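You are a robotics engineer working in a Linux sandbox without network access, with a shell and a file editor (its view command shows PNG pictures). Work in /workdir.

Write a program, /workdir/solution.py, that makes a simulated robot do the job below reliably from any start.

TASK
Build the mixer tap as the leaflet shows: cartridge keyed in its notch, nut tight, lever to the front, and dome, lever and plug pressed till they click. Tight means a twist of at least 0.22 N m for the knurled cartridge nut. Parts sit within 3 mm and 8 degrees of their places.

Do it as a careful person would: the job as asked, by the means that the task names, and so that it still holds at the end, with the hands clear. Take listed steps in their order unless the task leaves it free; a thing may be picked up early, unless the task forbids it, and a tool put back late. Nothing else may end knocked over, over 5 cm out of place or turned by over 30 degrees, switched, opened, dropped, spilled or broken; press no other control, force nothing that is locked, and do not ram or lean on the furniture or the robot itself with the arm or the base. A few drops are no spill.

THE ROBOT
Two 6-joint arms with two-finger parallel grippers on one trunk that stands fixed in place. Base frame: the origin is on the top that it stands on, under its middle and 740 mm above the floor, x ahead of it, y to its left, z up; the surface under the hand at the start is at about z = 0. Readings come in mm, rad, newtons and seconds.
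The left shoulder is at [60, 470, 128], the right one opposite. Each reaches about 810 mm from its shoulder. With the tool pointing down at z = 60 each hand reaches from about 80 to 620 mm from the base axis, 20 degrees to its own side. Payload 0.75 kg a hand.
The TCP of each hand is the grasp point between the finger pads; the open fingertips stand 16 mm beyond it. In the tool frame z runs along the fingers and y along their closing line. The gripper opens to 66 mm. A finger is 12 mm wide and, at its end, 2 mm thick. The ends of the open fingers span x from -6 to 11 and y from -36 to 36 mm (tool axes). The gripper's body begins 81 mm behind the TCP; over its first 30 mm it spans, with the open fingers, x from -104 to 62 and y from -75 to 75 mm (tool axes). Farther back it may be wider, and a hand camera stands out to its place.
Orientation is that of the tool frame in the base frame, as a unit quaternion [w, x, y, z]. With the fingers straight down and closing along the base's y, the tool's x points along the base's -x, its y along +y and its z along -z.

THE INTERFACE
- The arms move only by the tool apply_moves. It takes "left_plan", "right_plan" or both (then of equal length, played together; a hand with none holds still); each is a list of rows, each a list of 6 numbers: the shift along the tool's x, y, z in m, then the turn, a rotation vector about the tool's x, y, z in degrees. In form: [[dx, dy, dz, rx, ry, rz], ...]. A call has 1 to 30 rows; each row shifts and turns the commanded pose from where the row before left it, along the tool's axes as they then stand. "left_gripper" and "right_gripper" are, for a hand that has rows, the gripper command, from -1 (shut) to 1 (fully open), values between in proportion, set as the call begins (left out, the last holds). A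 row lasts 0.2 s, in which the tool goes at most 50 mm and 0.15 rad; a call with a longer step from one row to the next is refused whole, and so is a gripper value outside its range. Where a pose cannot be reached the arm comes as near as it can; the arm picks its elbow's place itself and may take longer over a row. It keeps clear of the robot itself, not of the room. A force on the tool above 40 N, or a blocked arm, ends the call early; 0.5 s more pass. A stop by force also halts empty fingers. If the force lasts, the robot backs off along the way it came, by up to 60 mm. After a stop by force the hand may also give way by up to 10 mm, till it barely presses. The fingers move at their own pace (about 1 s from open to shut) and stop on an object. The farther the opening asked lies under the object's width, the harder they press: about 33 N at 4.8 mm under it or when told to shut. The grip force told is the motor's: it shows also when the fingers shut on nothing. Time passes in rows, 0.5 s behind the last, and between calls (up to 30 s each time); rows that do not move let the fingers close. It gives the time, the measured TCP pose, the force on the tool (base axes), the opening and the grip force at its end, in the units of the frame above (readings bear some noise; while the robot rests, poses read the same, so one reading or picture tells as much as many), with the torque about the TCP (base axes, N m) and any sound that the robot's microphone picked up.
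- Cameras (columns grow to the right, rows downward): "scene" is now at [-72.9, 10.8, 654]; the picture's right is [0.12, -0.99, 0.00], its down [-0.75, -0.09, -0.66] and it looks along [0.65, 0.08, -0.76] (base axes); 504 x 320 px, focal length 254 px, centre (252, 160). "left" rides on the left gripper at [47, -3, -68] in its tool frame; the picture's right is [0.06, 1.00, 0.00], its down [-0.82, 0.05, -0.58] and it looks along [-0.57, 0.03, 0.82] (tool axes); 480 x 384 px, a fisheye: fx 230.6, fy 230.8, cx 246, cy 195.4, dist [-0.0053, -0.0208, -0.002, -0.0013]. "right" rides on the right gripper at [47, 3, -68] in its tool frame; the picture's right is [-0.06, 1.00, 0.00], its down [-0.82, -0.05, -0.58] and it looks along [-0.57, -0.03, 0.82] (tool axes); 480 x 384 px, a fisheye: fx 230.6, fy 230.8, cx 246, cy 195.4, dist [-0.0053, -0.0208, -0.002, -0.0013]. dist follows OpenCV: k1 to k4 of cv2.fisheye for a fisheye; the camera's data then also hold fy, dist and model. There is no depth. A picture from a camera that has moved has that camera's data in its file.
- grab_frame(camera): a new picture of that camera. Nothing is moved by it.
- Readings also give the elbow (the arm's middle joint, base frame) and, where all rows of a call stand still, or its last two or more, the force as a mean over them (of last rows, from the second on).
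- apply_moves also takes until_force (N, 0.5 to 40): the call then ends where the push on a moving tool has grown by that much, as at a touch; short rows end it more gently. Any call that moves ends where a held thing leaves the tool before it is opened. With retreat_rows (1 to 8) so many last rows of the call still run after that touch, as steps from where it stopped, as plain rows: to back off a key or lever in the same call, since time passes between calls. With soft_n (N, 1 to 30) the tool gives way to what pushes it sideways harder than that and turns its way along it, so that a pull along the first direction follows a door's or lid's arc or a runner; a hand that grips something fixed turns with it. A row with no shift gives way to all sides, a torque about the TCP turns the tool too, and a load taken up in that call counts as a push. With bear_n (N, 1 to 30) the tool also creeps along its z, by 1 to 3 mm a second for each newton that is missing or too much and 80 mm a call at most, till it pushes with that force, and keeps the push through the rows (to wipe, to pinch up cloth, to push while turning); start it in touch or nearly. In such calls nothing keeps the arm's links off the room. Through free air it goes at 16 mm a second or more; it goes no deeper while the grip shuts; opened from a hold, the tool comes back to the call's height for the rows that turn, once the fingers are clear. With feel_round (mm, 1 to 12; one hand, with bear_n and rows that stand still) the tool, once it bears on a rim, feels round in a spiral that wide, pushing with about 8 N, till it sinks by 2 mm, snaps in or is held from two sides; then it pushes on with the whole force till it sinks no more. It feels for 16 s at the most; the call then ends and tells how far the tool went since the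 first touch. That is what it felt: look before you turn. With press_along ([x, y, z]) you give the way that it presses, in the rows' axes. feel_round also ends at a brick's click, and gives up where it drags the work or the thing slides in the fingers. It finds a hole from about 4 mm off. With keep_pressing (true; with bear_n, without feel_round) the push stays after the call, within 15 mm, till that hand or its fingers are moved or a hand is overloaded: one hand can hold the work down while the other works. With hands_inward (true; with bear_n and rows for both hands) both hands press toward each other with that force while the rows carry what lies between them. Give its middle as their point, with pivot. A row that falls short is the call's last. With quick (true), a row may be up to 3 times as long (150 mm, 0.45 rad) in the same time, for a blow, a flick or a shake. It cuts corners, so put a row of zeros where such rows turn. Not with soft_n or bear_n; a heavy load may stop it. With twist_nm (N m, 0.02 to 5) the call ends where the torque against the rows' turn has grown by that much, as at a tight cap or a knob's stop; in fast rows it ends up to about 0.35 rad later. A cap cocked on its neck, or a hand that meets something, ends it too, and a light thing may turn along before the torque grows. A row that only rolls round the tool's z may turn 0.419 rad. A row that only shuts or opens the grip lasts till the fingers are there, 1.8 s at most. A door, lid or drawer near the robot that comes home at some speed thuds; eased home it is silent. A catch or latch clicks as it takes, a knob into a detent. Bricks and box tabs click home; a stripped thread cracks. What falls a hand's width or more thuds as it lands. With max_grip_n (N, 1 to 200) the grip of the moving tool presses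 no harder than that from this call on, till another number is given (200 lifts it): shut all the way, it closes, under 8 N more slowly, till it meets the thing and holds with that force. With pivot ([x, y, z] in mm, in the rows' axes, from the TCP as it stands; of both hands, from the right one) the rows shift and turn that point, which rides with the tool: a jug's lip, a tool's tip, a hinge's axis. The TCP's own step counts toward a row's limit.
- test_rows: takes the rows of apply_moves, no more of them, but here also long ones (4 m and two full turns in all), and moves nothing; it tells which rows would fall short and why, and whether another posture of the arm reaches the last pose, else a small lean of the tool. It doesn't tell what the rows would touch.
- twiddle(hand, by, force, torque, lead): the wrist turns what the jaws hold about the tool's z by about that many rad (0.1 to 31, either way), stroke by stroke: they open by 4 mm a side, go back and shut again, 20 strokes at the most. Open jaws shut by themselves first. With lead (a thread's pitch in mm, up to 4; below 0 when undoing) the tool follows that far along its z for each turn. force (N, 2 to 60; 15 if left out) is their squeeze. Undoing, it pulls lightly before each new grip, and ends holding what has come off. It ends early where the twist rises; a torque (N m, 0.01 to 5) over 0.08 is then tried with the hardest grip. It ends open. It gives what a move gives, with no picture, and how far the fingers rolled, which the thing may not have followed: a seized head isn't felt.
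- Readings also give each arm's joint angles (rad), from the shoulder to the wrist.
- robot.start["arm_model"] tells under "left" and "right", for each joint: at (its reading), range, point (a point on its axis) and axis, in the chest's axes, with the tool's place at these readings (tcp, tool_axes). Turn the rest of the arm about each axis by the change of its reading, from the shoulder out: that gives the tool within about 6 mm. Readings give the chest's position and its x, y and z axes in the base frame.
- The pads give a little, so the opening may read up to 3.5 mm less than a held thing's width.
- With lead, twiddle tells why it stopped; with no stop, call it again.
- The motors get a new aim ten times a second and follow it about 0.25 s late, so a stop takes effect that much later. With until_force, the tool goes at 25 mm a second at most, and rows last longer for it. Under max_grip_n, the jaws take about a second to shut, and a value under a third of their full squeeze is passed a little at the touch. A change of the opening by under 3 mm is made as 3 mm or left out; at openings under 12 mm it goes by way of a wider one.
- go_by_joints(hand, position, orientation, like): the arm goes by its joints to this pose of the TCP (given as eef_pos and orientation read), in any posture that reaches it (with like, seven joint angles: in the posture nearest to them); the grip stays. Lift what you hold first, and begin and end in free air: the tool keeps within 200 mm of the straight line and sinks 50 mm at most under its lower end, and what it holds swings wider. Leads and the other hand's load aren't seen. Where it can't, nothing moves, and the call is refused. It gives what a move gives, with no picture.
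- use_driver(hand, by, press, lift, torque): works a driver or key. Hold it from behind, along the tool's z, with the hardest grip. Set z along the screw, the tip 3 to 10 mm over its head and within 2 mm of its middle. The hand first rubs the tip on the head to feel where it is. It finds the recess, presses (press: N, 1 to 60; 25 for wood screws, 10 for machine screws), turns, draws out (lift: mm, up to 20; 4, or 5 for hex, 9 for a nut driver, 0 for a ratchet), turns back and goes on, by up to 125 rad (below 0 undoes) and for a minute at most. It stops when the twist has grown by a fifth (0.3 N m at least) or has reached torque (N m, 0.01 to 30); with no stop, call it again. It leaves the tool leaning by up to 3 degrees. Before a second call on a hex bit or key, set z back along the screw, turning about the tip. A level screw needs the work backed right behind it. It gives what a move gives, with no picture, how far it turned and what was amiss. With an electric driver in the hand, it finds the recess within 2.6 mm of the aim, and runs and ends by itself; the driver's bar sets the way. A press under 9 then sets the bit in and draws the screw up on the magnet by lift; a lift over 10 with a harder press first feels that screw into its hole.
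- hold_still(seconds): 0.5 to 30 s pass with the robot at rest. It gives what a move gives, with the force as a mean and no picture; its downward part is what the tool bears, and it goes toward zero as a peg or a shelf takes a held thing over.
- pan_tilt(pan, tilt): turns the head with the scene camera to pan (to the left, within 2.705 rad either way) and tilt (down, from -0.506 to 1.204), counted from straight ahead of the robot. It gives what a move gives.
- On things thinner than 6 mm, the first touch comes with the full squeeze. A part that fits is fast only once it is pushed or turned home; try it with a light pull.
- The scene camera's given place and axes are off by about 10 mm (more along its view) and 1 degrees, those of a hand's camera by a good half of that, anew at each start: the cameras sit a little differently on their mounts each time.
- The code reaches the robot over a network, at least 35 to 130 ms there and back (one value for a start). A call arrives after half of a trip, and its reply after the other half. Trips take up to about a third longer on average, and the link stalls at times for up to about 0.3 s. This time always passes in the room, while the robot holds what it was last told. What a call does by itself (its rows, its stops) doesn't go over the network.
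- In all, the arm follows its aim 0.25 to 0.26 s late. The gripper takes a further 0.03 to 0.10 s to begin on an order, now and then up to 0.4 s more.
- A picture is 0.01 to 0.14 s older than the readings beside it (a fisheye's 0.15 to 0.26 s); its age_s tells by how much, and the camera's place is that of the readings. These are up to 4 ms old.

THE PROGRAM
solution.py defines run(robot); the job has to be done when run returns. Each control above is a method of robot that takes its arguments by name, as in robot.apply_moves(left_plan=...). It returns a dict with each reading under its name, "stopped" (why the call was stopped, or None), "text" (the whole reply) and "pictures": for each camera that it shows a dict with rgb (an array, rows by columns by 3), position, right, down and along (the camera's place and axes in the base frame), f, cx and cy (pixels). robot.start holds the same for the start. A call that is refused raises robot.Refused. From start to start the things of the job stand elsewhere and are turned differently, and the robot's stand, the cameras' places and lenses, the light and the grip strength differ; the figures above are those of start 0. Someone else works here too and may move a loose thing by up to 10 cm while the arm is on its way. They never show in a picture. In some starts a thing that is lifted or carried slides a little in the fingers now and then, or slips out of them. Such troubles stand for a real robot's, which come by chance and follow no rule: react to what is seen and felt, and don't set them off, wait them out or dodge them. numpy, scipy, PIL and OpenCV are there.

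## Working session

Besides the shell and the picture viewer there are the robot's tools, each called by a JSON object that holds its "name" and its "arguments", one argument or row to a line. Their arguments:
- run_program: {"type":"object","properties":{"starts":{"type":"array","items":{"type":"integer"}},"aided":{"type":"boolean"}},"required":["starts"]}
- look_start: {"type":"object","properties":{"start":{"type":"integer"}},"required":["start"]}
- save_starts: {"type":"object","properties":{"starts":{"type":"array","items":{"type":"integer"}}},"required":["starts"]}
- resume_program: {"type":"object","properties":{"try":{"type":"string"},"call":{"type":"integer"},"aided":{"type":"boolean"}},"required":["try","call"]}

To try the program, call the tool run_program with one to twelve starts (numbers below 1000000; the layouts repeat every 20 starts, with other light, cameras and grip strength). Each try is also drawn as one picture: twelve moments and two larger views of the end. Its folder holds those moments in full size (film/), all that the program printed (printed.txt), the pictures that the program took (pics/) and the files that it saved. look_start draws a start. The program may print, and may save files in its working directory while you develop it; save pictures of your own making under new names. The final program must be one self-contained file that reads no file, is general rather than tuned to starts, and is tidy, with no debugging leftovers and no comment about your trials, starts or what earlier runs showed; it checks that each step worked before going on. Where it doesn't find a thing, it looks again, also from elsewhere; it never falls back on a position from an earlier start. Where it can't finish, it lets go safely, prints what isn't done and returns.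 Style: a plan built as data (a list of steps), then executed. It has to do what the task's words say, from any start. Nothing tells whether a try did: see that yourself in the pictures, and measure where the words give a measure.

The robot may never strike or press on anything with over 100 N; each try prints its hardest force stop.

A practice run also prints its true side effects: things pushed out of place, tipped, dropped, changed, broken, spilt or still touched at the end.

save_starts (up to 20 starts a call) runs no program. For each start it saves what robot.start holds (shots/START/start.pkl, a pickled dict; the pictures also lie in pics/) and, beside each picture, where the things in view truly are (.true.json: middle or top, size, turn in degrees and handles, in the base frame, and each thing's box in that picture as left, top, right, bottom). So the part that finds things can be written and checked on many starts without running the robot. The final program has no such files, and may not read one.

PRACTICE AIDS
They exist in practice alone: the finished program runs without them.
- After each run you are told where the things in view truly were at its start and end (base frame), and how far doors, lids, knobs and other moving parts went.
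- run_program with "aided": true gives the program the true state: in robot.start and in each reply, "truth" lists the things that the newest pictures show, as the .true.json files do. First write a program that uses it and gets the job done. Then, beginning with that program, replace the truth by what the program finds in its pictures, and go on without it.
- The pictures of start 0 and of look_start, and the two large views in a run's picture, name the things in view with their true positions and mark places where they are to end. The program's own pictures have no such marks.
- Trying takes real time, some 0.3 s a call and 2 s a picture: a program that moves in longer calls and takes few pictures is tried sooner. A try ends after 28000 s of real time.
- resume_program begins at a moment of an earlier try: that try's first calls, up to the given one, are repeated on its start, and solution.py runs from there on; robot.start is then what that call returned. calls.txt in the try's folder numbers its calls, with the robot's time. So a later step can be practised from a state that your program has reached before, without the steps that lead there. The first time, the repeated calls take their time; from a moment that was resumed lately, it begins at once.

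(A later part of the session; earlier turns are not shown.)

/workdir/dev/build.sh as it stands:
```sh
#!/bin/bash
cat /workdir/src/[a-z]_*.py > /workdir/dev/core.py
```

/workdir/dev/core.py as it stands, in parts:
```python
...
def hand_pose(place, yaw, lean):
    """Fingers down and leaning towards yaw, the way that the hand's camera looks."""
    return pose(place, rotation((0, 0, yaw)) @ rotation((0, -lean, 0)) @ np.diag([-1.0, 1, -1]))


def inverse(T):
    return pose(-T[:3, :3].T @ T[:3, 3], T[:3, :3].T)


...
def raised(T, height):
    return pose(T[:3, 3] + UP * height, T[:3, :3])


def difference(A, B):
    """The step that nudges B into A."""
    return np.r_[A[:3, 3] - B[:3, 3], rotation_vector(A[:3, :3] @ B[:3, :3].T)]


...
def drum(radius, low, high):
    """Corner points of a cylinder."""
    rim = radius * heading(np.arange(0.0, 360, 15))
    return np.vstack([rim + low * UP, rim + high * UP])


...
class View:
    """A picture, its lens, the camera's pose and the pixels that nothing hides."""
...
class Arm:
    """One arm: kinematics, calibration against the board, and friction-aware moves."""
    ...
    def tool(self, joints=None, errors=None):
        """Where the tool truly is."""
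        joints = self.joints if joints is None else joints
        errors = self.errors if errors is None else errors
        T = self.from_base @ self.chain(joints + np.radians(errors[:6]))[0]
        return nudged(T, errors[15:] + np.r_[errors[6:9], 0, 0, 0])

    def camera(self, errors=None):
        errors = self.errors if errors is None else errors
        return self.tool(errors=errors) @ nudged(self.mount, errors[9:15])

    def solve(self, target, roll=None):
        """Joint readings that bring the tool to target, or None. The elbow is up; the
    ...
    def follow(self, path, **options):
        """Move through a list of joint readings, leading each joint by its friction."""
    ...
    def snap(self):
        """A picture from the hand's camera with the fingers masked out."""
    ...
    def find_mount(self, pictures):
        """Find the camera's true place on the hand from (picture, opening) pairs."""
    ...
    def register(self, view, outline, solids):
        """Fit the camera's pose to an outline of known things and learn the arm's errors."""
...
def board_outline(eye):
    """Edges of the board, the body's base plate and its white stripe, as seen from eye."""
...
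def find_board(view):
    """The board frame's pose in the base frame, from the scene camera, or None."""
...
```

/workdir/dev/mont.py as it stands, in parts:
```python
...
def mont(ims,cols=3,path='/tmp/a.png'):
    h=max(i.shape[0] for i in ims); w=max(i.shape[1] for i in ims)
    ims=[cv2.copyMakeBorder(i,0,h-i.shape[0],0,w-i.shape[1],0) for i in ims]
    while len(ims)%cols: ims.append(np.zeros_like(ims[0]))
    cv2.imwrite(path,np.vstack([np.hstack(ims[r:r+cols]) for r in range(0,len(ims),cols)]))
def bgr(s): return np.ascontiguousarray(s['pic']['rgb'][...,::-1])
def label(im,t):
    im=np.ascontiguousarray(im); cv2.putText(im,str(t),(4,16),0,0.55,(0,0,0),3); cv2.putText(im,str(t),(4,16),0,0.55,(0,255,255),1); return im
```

```bash
cd /workdir; cat solution.py; cat dev/lib0.py dev/mont.py dev/rectv.py dev/edge.py dev/cam.py; ls runs/005_start0 runs/004_start0; cat shots/0/pics/000_scene.true.json | head -c 4000
```

```text
import sys; sys.path.insert(0,'/workdir/dev')
from lib0 import *
from kin import *
def run(robot):
    b=B(robot)
    y0=[t for t in robot.start['truth'] if t['name']=='tap body'][0]['centre'][1]
    b.move('left',[300,y0+260,280],DOWN)
    b.move('right',[300,y0-260,280],DOWN)
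    for h,sg in (('right',-1),('left',1)):
        R=Rz(sg*-40)@Ry(30)@DOWN
        p=[150,y0+sg*120,200]
        b.move(h,p,R,hold=2)
        p=[130,y0+sg*120,70]
        b.move(h,p,R,hold=2)
        for g in (1,0.5,0,-0.5,-1):
            r=b.move(h,p,R,hold=5,**{h+'_gripper':g}); print(r[h+'_width'],r[h+'_grip_force']); b.shot(h,'g')
        b.move(h,[150,y0+sg*120,200],R)
        if h=='right':
            R=DOWN
            b.move(h,[370,y0-20,200],R)
            b.move(h,[370,y0-20,60],R,hold=2)
            for z in (40,30,20,10,0,-10,-20,-35,-50,-65,-80):
                r=b.move(h,[370,y0-20,z],R,hold=3); print('   z',r[h+'_eef_pos'],r[h+'_torque'])
                if z in(40,-20,-80): b.shot(h,'press')
                if r['stopped']: print(r['text']);break
            r=robot.go_by_joints(hand=h,position=[370,y0-20,200],orientation=[0,0,1,0]); print(r['text'][:600]); b.cmd[h]=[np.array([370,y0-20,200.]),DOWN]
        b.move(h,[300,y0+sg*260,280],DOWN)
    r=robot.test_rows(right_plan=[[0.025,0.26,0.05,0,0,0],[0,0.03,0,0,0,0],[0,0.03,0,0,0,0]]); print(r['text'])
import numpy as np, pickle, os, sys
from scipy.spatial.transform import Rotation as Rot
def quat_R(q): return Rot.from_quat([q[1],q[2],q[3],q[0]]).as_matrix()
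DOWN=np.diag([-1.,1,-1])
def Rz(d): return Rot.from_euler('z',d,degrees=True).as_matrix()
def Ry(d): return Rot.from_euler('y',d,degrees=True).as_matrix()
def Rx(d): return Rot.from_euler('x',d,degrees=True).as_matrix()
def rv(R): return Rot.from_matrix(R).as_rotvec(degrees=True)
class B:
    def __init__(s,robot):
        s.robot=robot; s.r=robot.start; s.shots=[]
        s.cmd={h:[np.array(robot.start[h+'_eef_pos']),quat_R(robot.start[h+'_orientation'])] for h in('left','right')}
    def move(s,h,p,R,step=30,hold=0,**kw):
        p0,R0=s.cmd[h]; p=np.array(p,float)
        w=Rot.from_matrix(R0.T@R).as_rotvec()
        n=int(max(1,np.ceil(np.linalg.norm(p-p0)/step),np.ceil(np.linalg.norm(w)/0.12)))
        rows=[];Rc=R0
        for i in range(n):
            rows.append(list(Rc.T@(p-p0)/n/1000)+list(np.degrees(w/n)))
            Rc=Rc@Rot.from_rotvec(w/n).as_matrix()
        rows+=[[0]*6]*hold
        r=s.robot.apply_moves(**{h+'_plan':rows},**kw)
        s.cmd[h]=[p,R]; s.r=r
        print(h,'to',np.round(p,1),'err',np.round(np.array(r[h+'_eef_pos'])-p,1),np.round(rv(quat_R(r[h+'_orientation'])@R.T),1),'F',r[h+'_ft_force'],r['stopped'],r['time_s'])
        return r
    def shot(s,h,tag=''):
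        g=s.robot.grab_frame(camera=h)
        s.shots.append(dict(hand=h,tag=tag,pic=g['pictures'][h],truth=g.get('truth'),r={k:v for k,v in s.r.items() if k not in('pictures','truth')}))
        pickle.dump(s.shots,open('shots.pkl','wb'))
        return g['pictures'][h]
import cv2,numpy as np,pickle,sys
def mont(ims,cols=3,path='/tmp/a.png'):
    h=max(i.shape[0] for i in ims); w=max(i.shape[1] for i in ims)
    ims=[cv2.copyMakeBorder(i,0,h-i.shape[0],0,w-i.shape[1],0) for i in ims]
    while len(ims)%cols: ims.append(np.zeros_like(ims[0]))
    cv2.imwrite(path,np.vstack([np.hstack(ims[r:r+cols]) for r in range(0,len(ims),cols)]))
def bgr(s): return np.ascontiguousarray(s['pic']['rgb'][...,::-1])
def label(im,t):
    im=np.ascontiguousarray(im); cv2.putText(im,str(t),(4,16),0,0.55,(0,0,0),3); cv2.putText(im,str(t),(4,16),0,0.55,(0,255,255),1); return im
from edge import *
def side_view(c,p,R,xy,z0,z1,r,sc=8):
    d=np.array([xy[0]-p[0],xy[1]-p[1],0]);d/=np.linalg.norm(d);e=np.array([d[1],-d[0],0])
    s,z=np.meshgrid(np.arange(-r,r,1/sc),np.arange(z1,z0,-1/sc))
    P=np.array([xy[0],xy[1],0])+s[...,None]*e+z[...,None]*[0,0,1]
    im=samp(np.ascontiguousarray(c.rgb[...,::-1]),c.proj(P,p,R),cv2.INTER_CUBIC)
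    for zz in range(int(np.ceil(z0/5))*5,z1,5):
        y=int((z1-zz)*sc);cv2.line(im,(0,y),(14 if zz%10 else 24,y),(0,255,0));cv2.line(im,(im.shape[1]-14,y),(im.shape[1],y),(0,255,0))
        if zz%10==0:cv2.putText(im,str(zz),(0,y-2),0,.4,(0,0,255))
    for ss in range(-(r//5)*5,r,5):
        x=int((ss+r)*sc);cv2.line(im,(x,0),(x,10 if ss%10 else 20),(0,255,0))
    return im
def top_view(c,p,R,xy,z,r,sc=8,ry=None):
    ry=ry or r
    y,x=np.meshgrid(np.arange(ry,-ry,-1/sc),np.arange(r,-r,-1/sc))
    P=np.stack([x+xy[0],y+xy[1],0*x+z],-1)
    im=samp(np.ascontiguousarray(c.rgb[...,::-1]),c.proj(P,p,R),cv2.INTER_CUBIC)
    for ss in range(-(max(r,ry)//5)*5,max(r,ry),5):
        k=int((ss+ry)*sc);m=int(r*sc);cv2.line(im,(k,m-(6 if ss%10==0 else 3)),(k,m+(6 if ss%10==0 else 3)),(0,255,0))
        k=int((ss+r)*sc);m=int(ry*sc);cv2.line(im,(m-(6 if ss%10==0 else 3),k),(m+(6 if ss%10==0 else 3),k),(0,255,0))
    return im
if __name__=='__main__':
    S=pickle.load(open('../runs/004_start0/shots.pkl','rb'))+pickle.load(open('../runs/005_start0/shots.pkl','rb'))
    G=pickle.load(open('reg0.pkl','rb'))
    a=lambda i:(Cam(S[i]['pic']),*G[i][:2])
    A=np.hstack([side_view(*a(2),(275,10),5,135,30,7),side_view(*a(0),(275,10),5,135,30,7),side_view(*a(5),(244,-116),-35,95,25,7),
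      np.vstack([top_view(*a(1),(275,10),124,32,7),top_view(*a(4),(244,-116),81,33,7,32)]),])
    cv2.imwrite('/tmp/a.png',A)
    cv2.imwrite('/tmp/b.png',top_view(*a(1),(275,10),22,80,6,90))
from cam import *
from mont import *
from lib0 import quat_R, rv, Rz
np.set_printoptions(precision=2,suppress=True,linewidth=200)
DARKER=-np.ones(3)/3**.5;LIGHTER=-DARKER;WARMER=np.array([1,0,-1])/2**.5*1.5;COOLER=-WARMER;ANY=np.zeros(3)
def line(a,b,out,w,n):
    a,b=np.array(a,float),np.array(b,float);t=(np.arange(n)+.5)/n
    return np.hstack([a+(b-a)*t[:,None],np.tile(np.r_[(b-a)/np.linalg.norm(b-a),out,w],(n,1))])
def ring(c,r,w,n=40,a0=0,a1=360):
    a=np.radians(a0+(a1-a0)*(np.arange(n)+.5)/n);o=np.stack([np.cos(a),np.sin(a),0*a],1)
    return np.hstack([np.array(c)+r*o,np.stack([-o[:,1],o[:,0],0*a],1),o,np.tile(w,(n,1))])
def sides(c,r,z0,z1,eye,w,n=8):
    d=eye[:2]-np.array(c[:2]);D=np.linalg.norm(d);b=np.arctan2(d[1],d[0]);h=np.arccos(min(r/D,1));E=[]
    for s in(1,-1):
        o=np.array([np.cos(b+s*h),np.sin(b+s*h),0]);p=np.array([c[0],c[1],0])+r*o
        E.append(line(p+[0,0,z0],p+[0,0,z1],o,w,n))
    return np.vstack(E)
def nearhalf(c,r,eye,w,n=20,far=False,m=8):
    d=eye[:2]-np.array(c[:2]);D=np.linalg.norm(d);b=np.degrees(np.arctan2(d[1],d[0]));h=np.degrees(np.arccos(min(r/D,1)))
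    return ring(c,r,w,n,b+h+m,b+360-h-m) if far else ring(c,r,w,n,b-h+m,b+h-m)
def box(x0,x1,y0,y1,z0,z1,eye,w,n=(20,20),trim=0):
    E=[]
    for x,s in((x0,-1),(x1,1)):
        z=z0 if s*(eye[0]-x)>0 else z1;E.append(line([x,y0+trim,z],[x,y1-trim,z],[s,0,0],w,n[1]))
    for y,s in((y0,-1),(y1,1)):
        z=z0 if s*(eye[1]-y)>0 else z1;E.append(line([x0+trim,y,z],[x1-trim,y,z],[0,s,0],w,n[0]))
    return np.vstack(E)
def prep(c):
    c.im=cv2.GaussianBlur(c.rgb.astype(np.float32),(0,0),0.6)
    g=c.im.max(2);dark=((g<68)&(g-c.im.min(2)<14)).astype(np.uint8)
    n,l=cv2.connectedComponents(cv2.morphologyEx(dark,cv2.MORPH_OPEN,np.ones((5,5),np.uint8)))
    ids=set(l[-1])|set(l[:,0])|set(l[:,-1])|{l[0,0],l[0,-1]};ids.discard(0)
    c.free=cv2.erode((~np.isin(l,list(ids))).astype(np.uint8),np.ones((7,7),np.uint8),borderValue=0)
    return c
def normals(c,E,p,R):
    u=c.proj(E[:,:3],p,R);t=c.proj(E[:,:3]+E[:,3:6]*.1,p,R)-u;o=c.proj(E[:,:3]+E[:,6:9]*.1,p,R)-u
    t/=np.linalg.norm(t,axis=1)[:,None]+1e-12;n=np.stack([t[:,1],-t[:,0]],1)
    return u,n*np.where((n*o).sum(1)<0,-1,1)[:,None]
def samp(im,Q,i=cv2.INTER_LINEAR): return cv2.remap(im,Q[...,0].astype(np.float32),Q[...,1].astype(np.float32),i)
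def resp(d,w):
    return np.where(np.abs(w).sum(-1)>0,(d*w).sum(-1),np.linalg.norm(d,axis=-1))
def match(c,E,p,R,reach,thr=12):
    u,n=normals(c,E,p,R);o=np.arange(-reach-1.5,reach+1.51,0.5);v=samp(c.im,u[:,None]+o[None,:,None]*n[:,None],cv2.INTER_CUBIC)
    r=resp(v[:,4:]-v[:,:-4],E[:,None,9:12]);o=o[2:-2]
    pk=(r[:,1:-1]>=r[:,:-2])&(r[:,1:-1]>r[:,2:])
    j=(pk*np.minimum(r[:,1:-1],80)*np.exp(-.5*(o[1:-1]/reach*1.5)**2)).argmax(1)+1;i=np.arange(len(j))
    y0,y1,y2=r[i,j-1],r[i,j],r[i,j+1];off=o[j]+0.25*np.clip((y0-y2)/np.minimum(y0-2*y1+y2,-1e-6),-2,2)
    t=u+off[:,None]*n
    ok=pk[i,j-1]&(y1>thr)&(samp(c.free,t[None],cv2.INTER_NEAREST)[0]>0)
    return t,n,ok
def move(p,R,x): return p+x[:3],Rot.from_rotvec(x[3:],degrees=True).as_matrix()@R
def refine(c,model,p,R,reaches=(8,6,4,3,2,2),prior=(15,15,15,4,4,4)):
    p0,R0=p,R
    for reach in reaches:
        E=model(p);t,n,ok=match(c,E,p,R,reach)
        for _ in range(3):
            f=lambda x:((c.proj(E[:,:3],*move(p,R,x))-t)*n).sum(1)*ok
            r=f(np.zeros(6));Jm=np.stack([(f(e*1e-3)-r)/1e-3 for e in np.eye(6)],1);W=1/(1+(r/(reach/4))**2)/(reach/4)**2
            e=np.r_[p-p0,rv(R@R0.T)];P=1/np.array(prior)**2
            p,R=move(p,R,-np.linalg.solve(Jm.T@(Jm*W[:,None])+np.diag(P),Jm.T@(W*r)+P*e))
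    return p,R,int((ok&(np.abs(r)<1)).sum())
def show(c,E,p,R,scale=3,box=None,ok=None):
    im=cv2.resize(np.ascontiguousarray(c.rgb[...,::-1]),None,fx=scale,fy=scale,interpolation=cv2.INTER_CUBIC)
    for k,u in enumerate((c.proj(E[:,:3],p,R)+.5)*scale-.5):
        if np.abs(u).max()<5000: cv2.circle(im,tuple((u*16).astype(int)),16,(0,255,0) if ok is None or ok[k] else (255,0,255),-1,cv2.LINE_AA,4)
    if box: im=im[max(0,box[1])*scale:box[3]*scale,max(0,box[0])*scale:box[2]*scale]
    return np.ascontiguousarray(im[::-1,::-1])
import numpy as np, cv2
from scipy.spatial.transform import Rotation as Rot
class Cam:
    def __init__(s,pic):
        s.rgb=pic['rgb']; s.f=np.array([pic['f'],pic.get('fy',pic['f'])]); s.c=np.array([pic['cx'],pic['cy']])-0.5
        s.k=np.array(pic['dist']) if 'dist' in pic else None
        s.p=np.array(pic['position'],float)
        s.R=Rot.from_matrix(np.array([pic['right'],pic['down'],pic['along']]).T).as_matrix()
    def pix(s,X):
        if s.k is None: return X[...,:2]/X[...,2:]*s.f+s.c
        r=np.hypot(X[...,0],X[...,1])+1e-9; t=np.arctan2(r,X[...,2]); t2=t*t
        td=t*(1+t2*(s.k[0]+t2*(s.k[1]+t2*(s.k[2]+t2*s.k[3]))))
        td=np.where(t>1.5,10,td)
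        return X[...,:2]*(td/r)[...,None]*s.f+s.c
    def proj(s,P,p=None,R=None):
        return s.pix((np.asarray(P,float)-(s.p if p is None else p))@(s.R if R is None else R))
    def ray(s,uv):
        m=(np.asarray(uv,float)-s.c)/s.f
        if s.k is None:
            d=np.concatenate([m,np.ones(m.shape[:-1]+(1,))],-1); return d/np.linalg.norm(d,axis=-1,keepdims=True)
        td=np.hypot(m[...,0],m[...,1])+1e-12; t=td.copy()
        for _ in range(12):
            t2=t*t; t=td/(1+t2*(s.k[0]+t2*(s.k[1]+t2*(s.k[2]+t2*s.k[3]))))
        return np.concatenate([m*(np.sin(t)/td)[...,None],np.cos(t)[...,None]],-1)
    def hit(s,uv,z):
        d=s.ray(uv)@s.R.T; return s.p+d*((z-s.p[2])/d[...,2])[...,None]
def circle(c,r,n=60):
    a=np.linspace(0,2*np.pi,n); return np.array(c)+r*np.stack([np.cos(a),np.sin(a),0*a],1)
def poly(pts,n=20,close=True):
    pts=np.array(pts,float)
    if close: pts=np.vstack([pts,pts[:1]])
    return np.vstack([np.linspace(a,b,n) for a,b in zip(pts[:-1],pts[1:])])
def rect(x0,x1,y0,y1,z): return poly([[x0,y0,z],[x1,y0,z],[x1,y1,z],[x0,y1,z]])
def draw(cam,curves,scale=3,box=None,col=(0,255,0),flip=True,im=None):
    if im is None: im=cv2.resize(np.ascontiguousarray(cam.rgb[...,::-1]),None,fx=scale,fy=scale,interpolation=cv2.INTER_CUBIC)
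    for c in curves:
        uv=(cam.proj(c)+0.5)*scale-0.5
        for a,b in zip(uv[:-1],uv[1:]):
            if np.abs(a).max()<5000 and np.abs(b).max()<5000 and np.linalg.norm(a-b)<150: cv2.line(im,tuple((a*16).astype(int)),tuple((b*16).astype(int)),col,1,cv2.LINE_AA,4)
    if box: im=im[box[1]*scale:box[3]*scale,box[0]*scale:box[2]*scale]
    return np.ascontiguousarray(im[::-1,::-1]) if flip else im
runs/004_start0:
calls.txt
film
film.png
pics
printed.txt
shots.pkl
solution.py

runs/005_start0:
calls.txt
film
film.png
log.pkl
pics
printed.txt
shots.pkl
solution.py
{"time_s": 0.0, "things": [{"name": "black base ring", "centre": [245.0, 145.0, 26.0], "size": [55.0, 55.0, 12.0], "yaw": -90.0, "tilt": 0, "foot_top_z": [20.0, 32.0], "box": [199, 208, 221, 229]}, {"name": "white slide ring", "centre": [245.0, 240.0, 23.0], "size": [55.0, 55.0, 6.0], "yaw": -90.0, "tilt": 0, "foot_top_z": [20.0, 26.0], "box": [165, 206, 187, 225]}, {"name": "white slide ring", "centre": [330.0, 200.0, 23.0], "size": [55.0, 55.0, 6.0], "yaw": -90.0, "tilt": 0, "foot_top_z": [20.0, 26.0], "box": [188, 183, 208, 200]}, {"name": "swivel spout", "centre": [420.0, 187.0, 60.0], "size": [198.0, 56.0, 85.0], "yaw": 90.0, "tilt": 3, "foot_top_z": [14.0, 107.0], "box": [173, 147, 240, 178]}, {"name": "blue tap cartridge", "centre": [244.0, -116.0, 47.0], "size": [34.0, 38.0, 69.0], "yaw": -55.0, "tilt": 0, "foot_top_z": [12.0, 81.0], "box": [298, 216, 314, 236]}, {"name": "knurled cartridge nut", "centre": [245.0, -210.0, 22.0], "size": [48.0, 48.0, 19.0], "yaw": -90.0, "tilt": 0, "foot_top_z": [12.0, 31.0], "box": [331, 222, 351, 243]}, {"name": "chrome dome", "centre": [330.0, -125.0, 35.0], "size": [56.0, 56.0, 46.0], "yaw": -90.0, "tilt": 0, "foot_top_z": [12.0, 58.0], "box": [297, 188, 320,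 212]}, {"name": "tap lever", "centre": [420.0, -93.0, 37.0], "size": [42.0, 116.0, 38.0], "yaw": 0.0, "tilt": 4, "foot_top_z": [14.0, 60.0], "box": [278, 166, 317, 181]}, {"name": "red lever plug", "centre": [341.0, -234.0, 19.0], "size": [18.0, 18.0, 14.0], "yaw": -95.0, "tilt": 0, "foot_top_z": [12.0, 26.0], "box": [342, 199, 349, 206]}, {"name": "tap body", "centre": [275.0, 10.0, 68.0], "size": [130.0, 110.0, 112.0], "yaw": -90.0, "tilt": 0, "foot_top_z": [12.0, 124.0], "box": [234, 187, 283, 235]}, {"name": "tap parts board", "centre": [330.0, 10.0, 28.0], "size": [580.0, 260.0, 56.0], "yaw": -90.0, "tilt": 0, "foot_top_z": [0.0, 56.0], "box": [151, 159, 369, 254]}, {"name": "mixer tap leaflet", "centre": [619.0, -17.0, 133.0], "size": [420.0, 193.0, 265.0], "yaw": -78.0, "tilt": 0, "foot_top_z": [0.0, 265.0], "box": [216, 59, 342, 159]}, {"name": "folded blue t-shirt", "centre": [391.0, -447.0, 29.0], "size": [286.0, 372.0, 20.0], "yaw": -89.0, "tilt": 0, "foot_top_z": [20.0, 39.0], "box": [361, 150, 497, 256]}, {"name": "blue work t-shirt", "centre": [378.0, 479.0, 54.0], "corners": [[313.0, 400.0, 59.0], [469.0, 376.0, 26.0], [476.0, 570.0, 3.0], [335.0, 575.0, 16.0]], "top_z": 155.0, "own_corners": [[467.0, 449.0, 2.0], [418.0, 468.0, 1.0], [481.0, 540.0, 16.0], [451.0, 522.0, 5.0]], "lies_open": 0.1, "neck": [349.0, 484.0, 98.0], "box": [73, 133, 157, 200]}, {"name": "folded blue t-shirt", "centre": [397.0, -443.0, 9.0], "size": [286.0, 372.0, 20.0], "yaw": -91.0, "tilt": 0, "foot_top_z": [-4.0, 22.0], "box": [359, 157, 488, 263]}]}
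```

View /workdir/runs/005_start0/film.png

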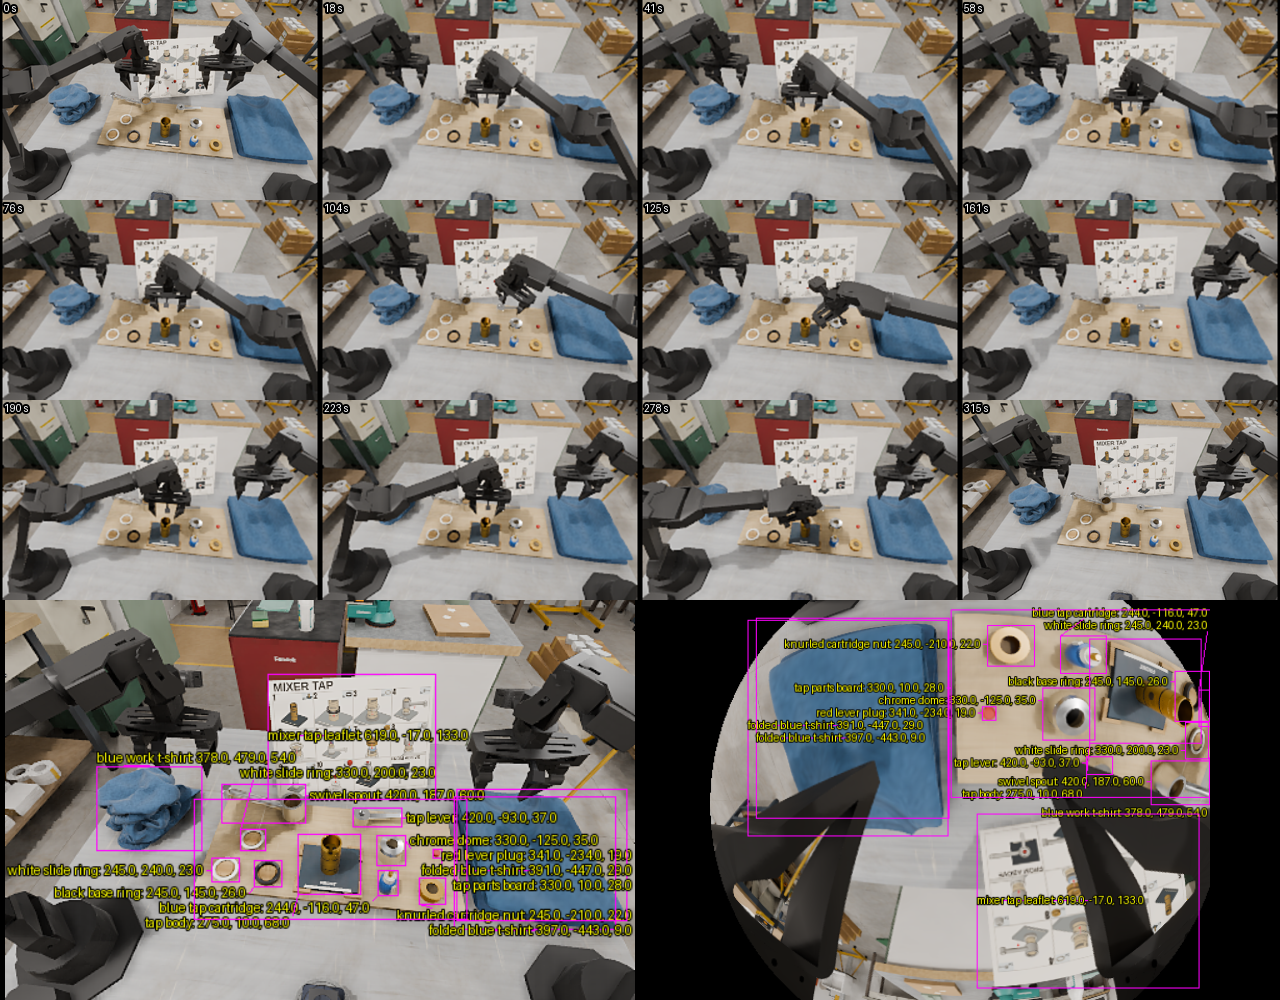

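```bash
cd /workdir; cat runs/005_start0/calls.txt | head -20; python3 - <<'E'
import pickle,sys
sys.path.insert(0,'dev')
from mont import *
S=pickle.load(open('runs/004_start0/shots.pkl','rb'))
print(len(S))
mont([label(bgr(s)[::-1,::-1],f"{i} {s['hand']} {s['tag']}") for i,s in enumerate(S)][:16],4)
print(S[0]['r'].keys()); print(S[0]['r']['text'])
E
```

```text
1 1.8 s apply_moves
2 4.1 s apply_moves
3 6.2 s hold_still
4 8.2 s hold_still
5 9.6 s apply_moves
6 10.8 s apply_moves
7 11.9 s apply_moves
8 13.1 s apply_moves
9 14.3 s apply_moves
10 15.5 s apply_moves
11 16.7 s apply_moves
12 17.8 s apply_moves
13 19.0 s apply_moves
14 20.1 s apply_moves
15 21.3 s apply_moves
16 22.4 s apply_moves
17 23.6 s apply_moves
18 24.8 s apply_moves
19 25.9 s apply_moves
20 27.1 s apply_moves
16
dict_keys(['stopped', 'text', 'time_s', 'left_eef_pos', 'left_orientation', 'left_ft_force', 'left_mean force', 'left_torque', 'left_width', 'left_grip_force', 'left_joint angles', 'left_elbow', 'right_eef_pos', 'right_orientation', 'right_ft_force', 'right_mean force', 'right_torque', 'right_width', 'right_grip_force', 'right_joint angles', 'right_elbow', "right joints allow a turn about the tool's z of", 'chest position', 'chest axes', 'head pan, tilt'])
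time_s: 5.8
left_eef_pos: [300.2, 250.5, 276.5]
left_orientation: [-0.003, -0.003, 1.0, 0.001]
left_ft_force: [3.8, -2.9, 1.4]
left_mean force: [3.29, -3.48, 1.69]
left_torque: [-0.03, -0.1, 0.05]
left_width: 66.0
left_grip_force: 0.1
left_joint angles: [0.74, -0.099, 0.0, 1.524, 0.002, 1.723, 0.744]
left_elbow: [82.1, 450.0, 432.1]
right_eef_pos: [227.2, 9.8, 163.0]
right_orientation: [0.09, 0.003, 0.996, 0.001]
right_ft_force: [1.0, 0.5, 0.7]
right_mean force: [0.47, 2.18, 2.46]
right_torque: [-0.14, 0.12, -0.01]
right_width: 66.0
right_grip_force: 0.1
right_joint angles: [1.304, 0.504, 0.0, 1.075, -0.173, 1.513, 1.314]
right_elbow: [112.1, -279.8, 361.9]
right joints allow a turn about the tool's z of: [1.745, -4.363]
chest position: [0.1, 0.1, 128.0]
chest axes: [[1.0, 0.0, 0.0], [0.0, 1.0, 0.0], [0.0, 0.0, 1.0]]
head pan, tilt: [0.122, 0.857]
```

View /tmp/a.png

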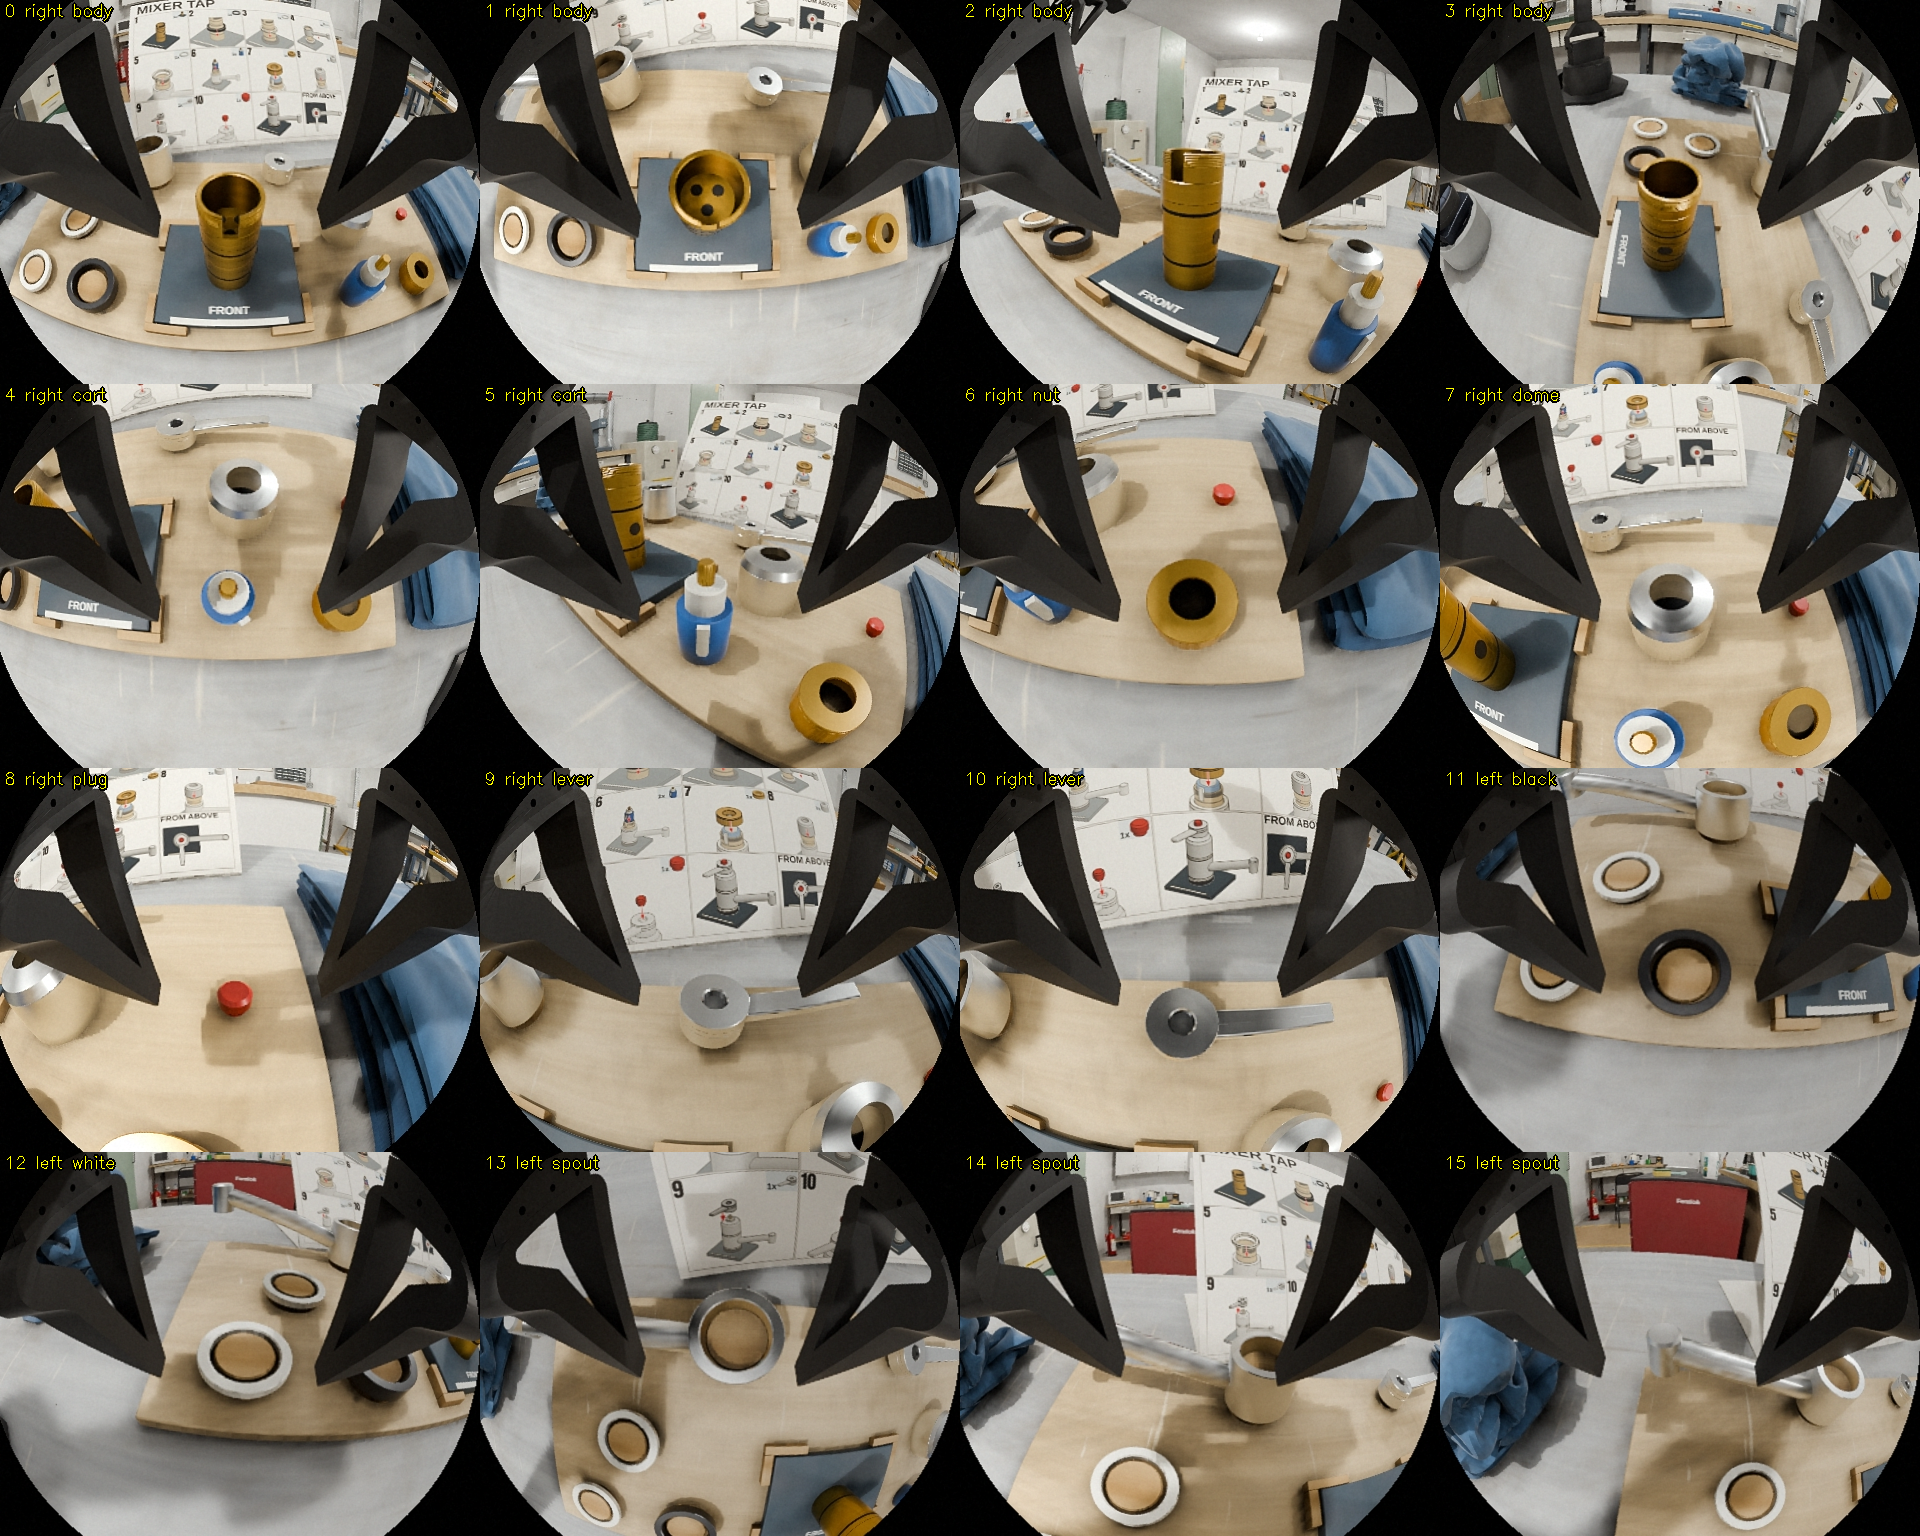

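```bash
cd /workdir; cat > dev/harness.py <<'E'
import pickle, os, sys, time, numpy as np
np.set_printoptions(precision=2,suppress=True,linewidth=200)
class Spy:
    """development only: counts and logs the calls"""
    def __init__(s,robot,n=0):
        s.__dict__.update(robot=robot,n=n,last=robot.start,truth=robot.start.get('truth'),f=open('log.txt','a'),k=0,picture=None)
    def log(s,*a):
        print(f'[{s.n} {s.last.get("time_s",0):.0f}s]',*a,file=s.f,flush=True)
    def __getattr__(s,name):
        t=getattr(s.robot,name)
        if name in('start','Refused'): return t
        def call(**kw):
            s.n+=1
            r=t(**kw)
            if r.get('truth'): s.truth=r['truth']
            if name=='grab_frame': s.picture=r['pictures'][kw['camera']]
            else:
                s.last=r
                head=[l for l in r['text'].split('\n') if not l.startswith(('left','right','chest','head pan','time_s','truth'))]
                if head or r['stopped']: s.log('   >>',name,{k:v for k,v in kw.items() if 'plan' not in k},r['stopped'],'|',' '.join(head)[:500])
            return r
        return call
    def keep(s,tag,**what):
        s.k+=1
        pickle.dump(dict(tag=tag,pic=s.picture,truth=s.truth,n=s.n,**what),open(f'v{s.k:03d}.pkl','wb'))
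        return s.k
E
cat > solution.py <<'E'
import sys; sys.path.insert(0,'/workdir/dev')
from core import *
from harness import *
def run(robot):
    robot=Spy(robot)
    B=find_board(View(robot.start['pictures']['scene']))
    A={}
    def look(a,tag):
        v=a.snap(); e=v.camera.copy(); ok=a.register(v,board_outline(v.camera[:3,3]),[drum(22,24,125)])
        k=robot.keep(tag,view=v,side=a.side,tool=a.tool(),width=a.width)
        robot.log(k,tag,ok and (round(v.fit_info.hits),round(v.fit_info.share,2)),'moved',difference(v.camera,e),'err',a.errors[:9],a.errors[15:])
    def go(a,T,**kw):
        n=robot.n; a.go(T,**kw); robot.log('go',T[:3,3],'miss',difference(T,a.tool()),'calls',robot.n-n,'lag',(a.lag*1000).round(0).tolist())
    def transit(a,T):
        q=a.solve(T,0)
        if q is None: robot.log('unreachable',T[:3,3]); return False
        a.follow([q]); robot.log('transit',T[:3,3],difference(T,a.tool())); return True
    for h in('left','right'):
        a=A[h]=Arm(robot,h);a.from_base=inverse(B);a.find_mount([(robot.start['pictures'][h],66)]); look(a,'start')
    L,R=A['left'],A['right']
    transit(L,hand_pose((-20,300,260),0,0)); transit(R,hand_pose((-20,-300,260),0,0))
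    for a,s in((L,1),(R,-1)):
        transit(a,hand_pose((-20,200*s,240),0,0));look(a,'home')
        transit(a,hand_pose((40,150*s,200),0,-10));look(a,'over')
        transit(a,hand_pose((-10,30*s,190),-s*60,10));look(a,'body')
        for d in [(0,0,0),(0,0,-10),(0,0,-15),(3,0,-15),(3,2,-15),(1,2,-18),(1,0,-21),(1,0,-19),(0,0,-19),(0,1,-19),(0,1,-20)]:
            go(a,hand_pose(np.add((-10,30*s,190),d),-s*60,10),within=0.5)
        look(a,'body')
        transit(a,hand_pose((-20,200*s,240),0,0))
        if s>0: views=[((100,150,130),0,10),((90,130,100),-10,35),((90,200,100),0,45),((95,250,100),0,45),((140,200,170),0,-20),((-60,200,120),0,45),((-85,190,55),0,45)]
        else: views=[((120,-90,130),0,-20),((115,-75,100),0,20),((110,-75,70),10,42),((110,-110,110),0,42),((55,-180,110),90,0),((55,-190,70),90,45),((55,-200,120),0,45),((45,-244,45),0,30),((45,-244,120),0,0)]
        for p,yaw,lean in views:
            T=hand_pose(p,yaw,lean)
            if a.solve(T,0) is None: robot.log('unreachable',p); continue
            a.go(raised(a.tool(),max(0,150-a.tool()[2,3]))); 
            if not transit(a,raised(T,max(0,150-p[2]))): continue
            look(a,'up')
            go(a,T); look(a,'measure')
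        a.go(raised(a.tool(),60))
        transit(a,hand_pose((-20,300*s,260),0,0))
E
bash dev/build.sh
```

```text
(no output)
```

{"name": "run_program", "arguments": {
  "starts": [0],
  "aided": true
}}

```text
start 0: the program ran to its end; ended at 236 s after 208 calls; force stops 0; side effects: none; picture: runs/007_start0/film.png
truly, at the start (base frame, mm): black base ring middle [245.0, 145.0, 26.0], turned -90.0 degrees; white slide ring middle [245.0, 240.0, 23.0], turned -90.0 degrees; white slide ring middle [330.0, 200.0, 23.0], turned -90.0 degrees; swivel spout middle [420.0, 187.0, 60.0], turned 90.0 degrees; blue tap cartridge middle [244.0, -116.0, 47.0], turned -55.0 degrees; knurled cartridge nut middle [245.0, -210.0, 22.0], turned -90.0 degrees; chrome dome middle [330.0, -125.0, 35.0], turned -90.0 degrees; tap lever middle [420.0, -93.0, 37.0], turned 0.0 degrees; red lever plug middle [341.0, -234.0, 19.0], turned -95.0 degrees; tap body middle [275.0, 10.0, 68.0], turned -90.0 degrees; tap parts board middle [330.0, 10.0, 28.0], turned -90.0 degrees; mixer tap leaflet middle [619.0, -17.0, 133.0], turned -78.0 degrees; folded blue t-shirt middle [391.0, -447.0, 29.0], turned -89.0 degrees; blue work t-shirt middle [378.0, 479.0, 54.0], its own corners (two of the hem, then the upper outer ends) [[467.0, 449.0, 2.0], [418.0, 468.0, 1.0], [481.0, 540.0, 16.0], [451.0, 522.0, 5.0]], the middle of its top edge [349.0, 484.0, 98.0], 10% lying open; folded blue t-shirt middle [397.0, -443.0, 9.0], turned -91.0 degrees
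truly, at the end (base frame, mm): black base ring middle [245.0, 145.0, 26.0], turned -90.0 degrees; white slide ring middle [245.0, 240.0, 23.0], turned -90.0 degrees; white slide ring middle [330.0, 200.0, 23.0], turned -90.0 degrees; swivel spout middle [420.0, 187.0, 60.0], turned 90.0 degrees; blue tap cartridge middle [244.0, -116.0, 47.0], turned -55.0 degrees; knurled cartridge nut middle [245.0, -210.0, 22.0], turned -90.0 degrees; chrome dome middle [330.0, -125.0, 35.0], turned -90.0 degrees; tap lever middle [420.0, -93.0, 37.0], turned 0.0 degrees; red lever plug middle [341.0, -234.0, 19.0], turned -95.0 degrees; blue work t-shirt middle [378.0, 479.0, 54.0], its own corners (two of the hem, then the upper outer ends) [[467.0, 449.0, 2.0], [418.0, 468.0, 1.0], [481.0, 540.0, 16.0], [451.0, 522.0, 5.0]], the middle of its top edge [349.0, 484.0, 98.0], 10% lying open; folded blue t-shirt middle [391.0, -447.0, 29.0], turned -89.0 degrees; folded blue t-shirt middle [397.0, -443.0, 9.0], turned -91.0 degrees; tap body middle [275.0, 10.0, 68.0], turned -90.0 degrees; tap parts board middle [330.0, 10.0, 28.0], turned -90.0 degrees
```

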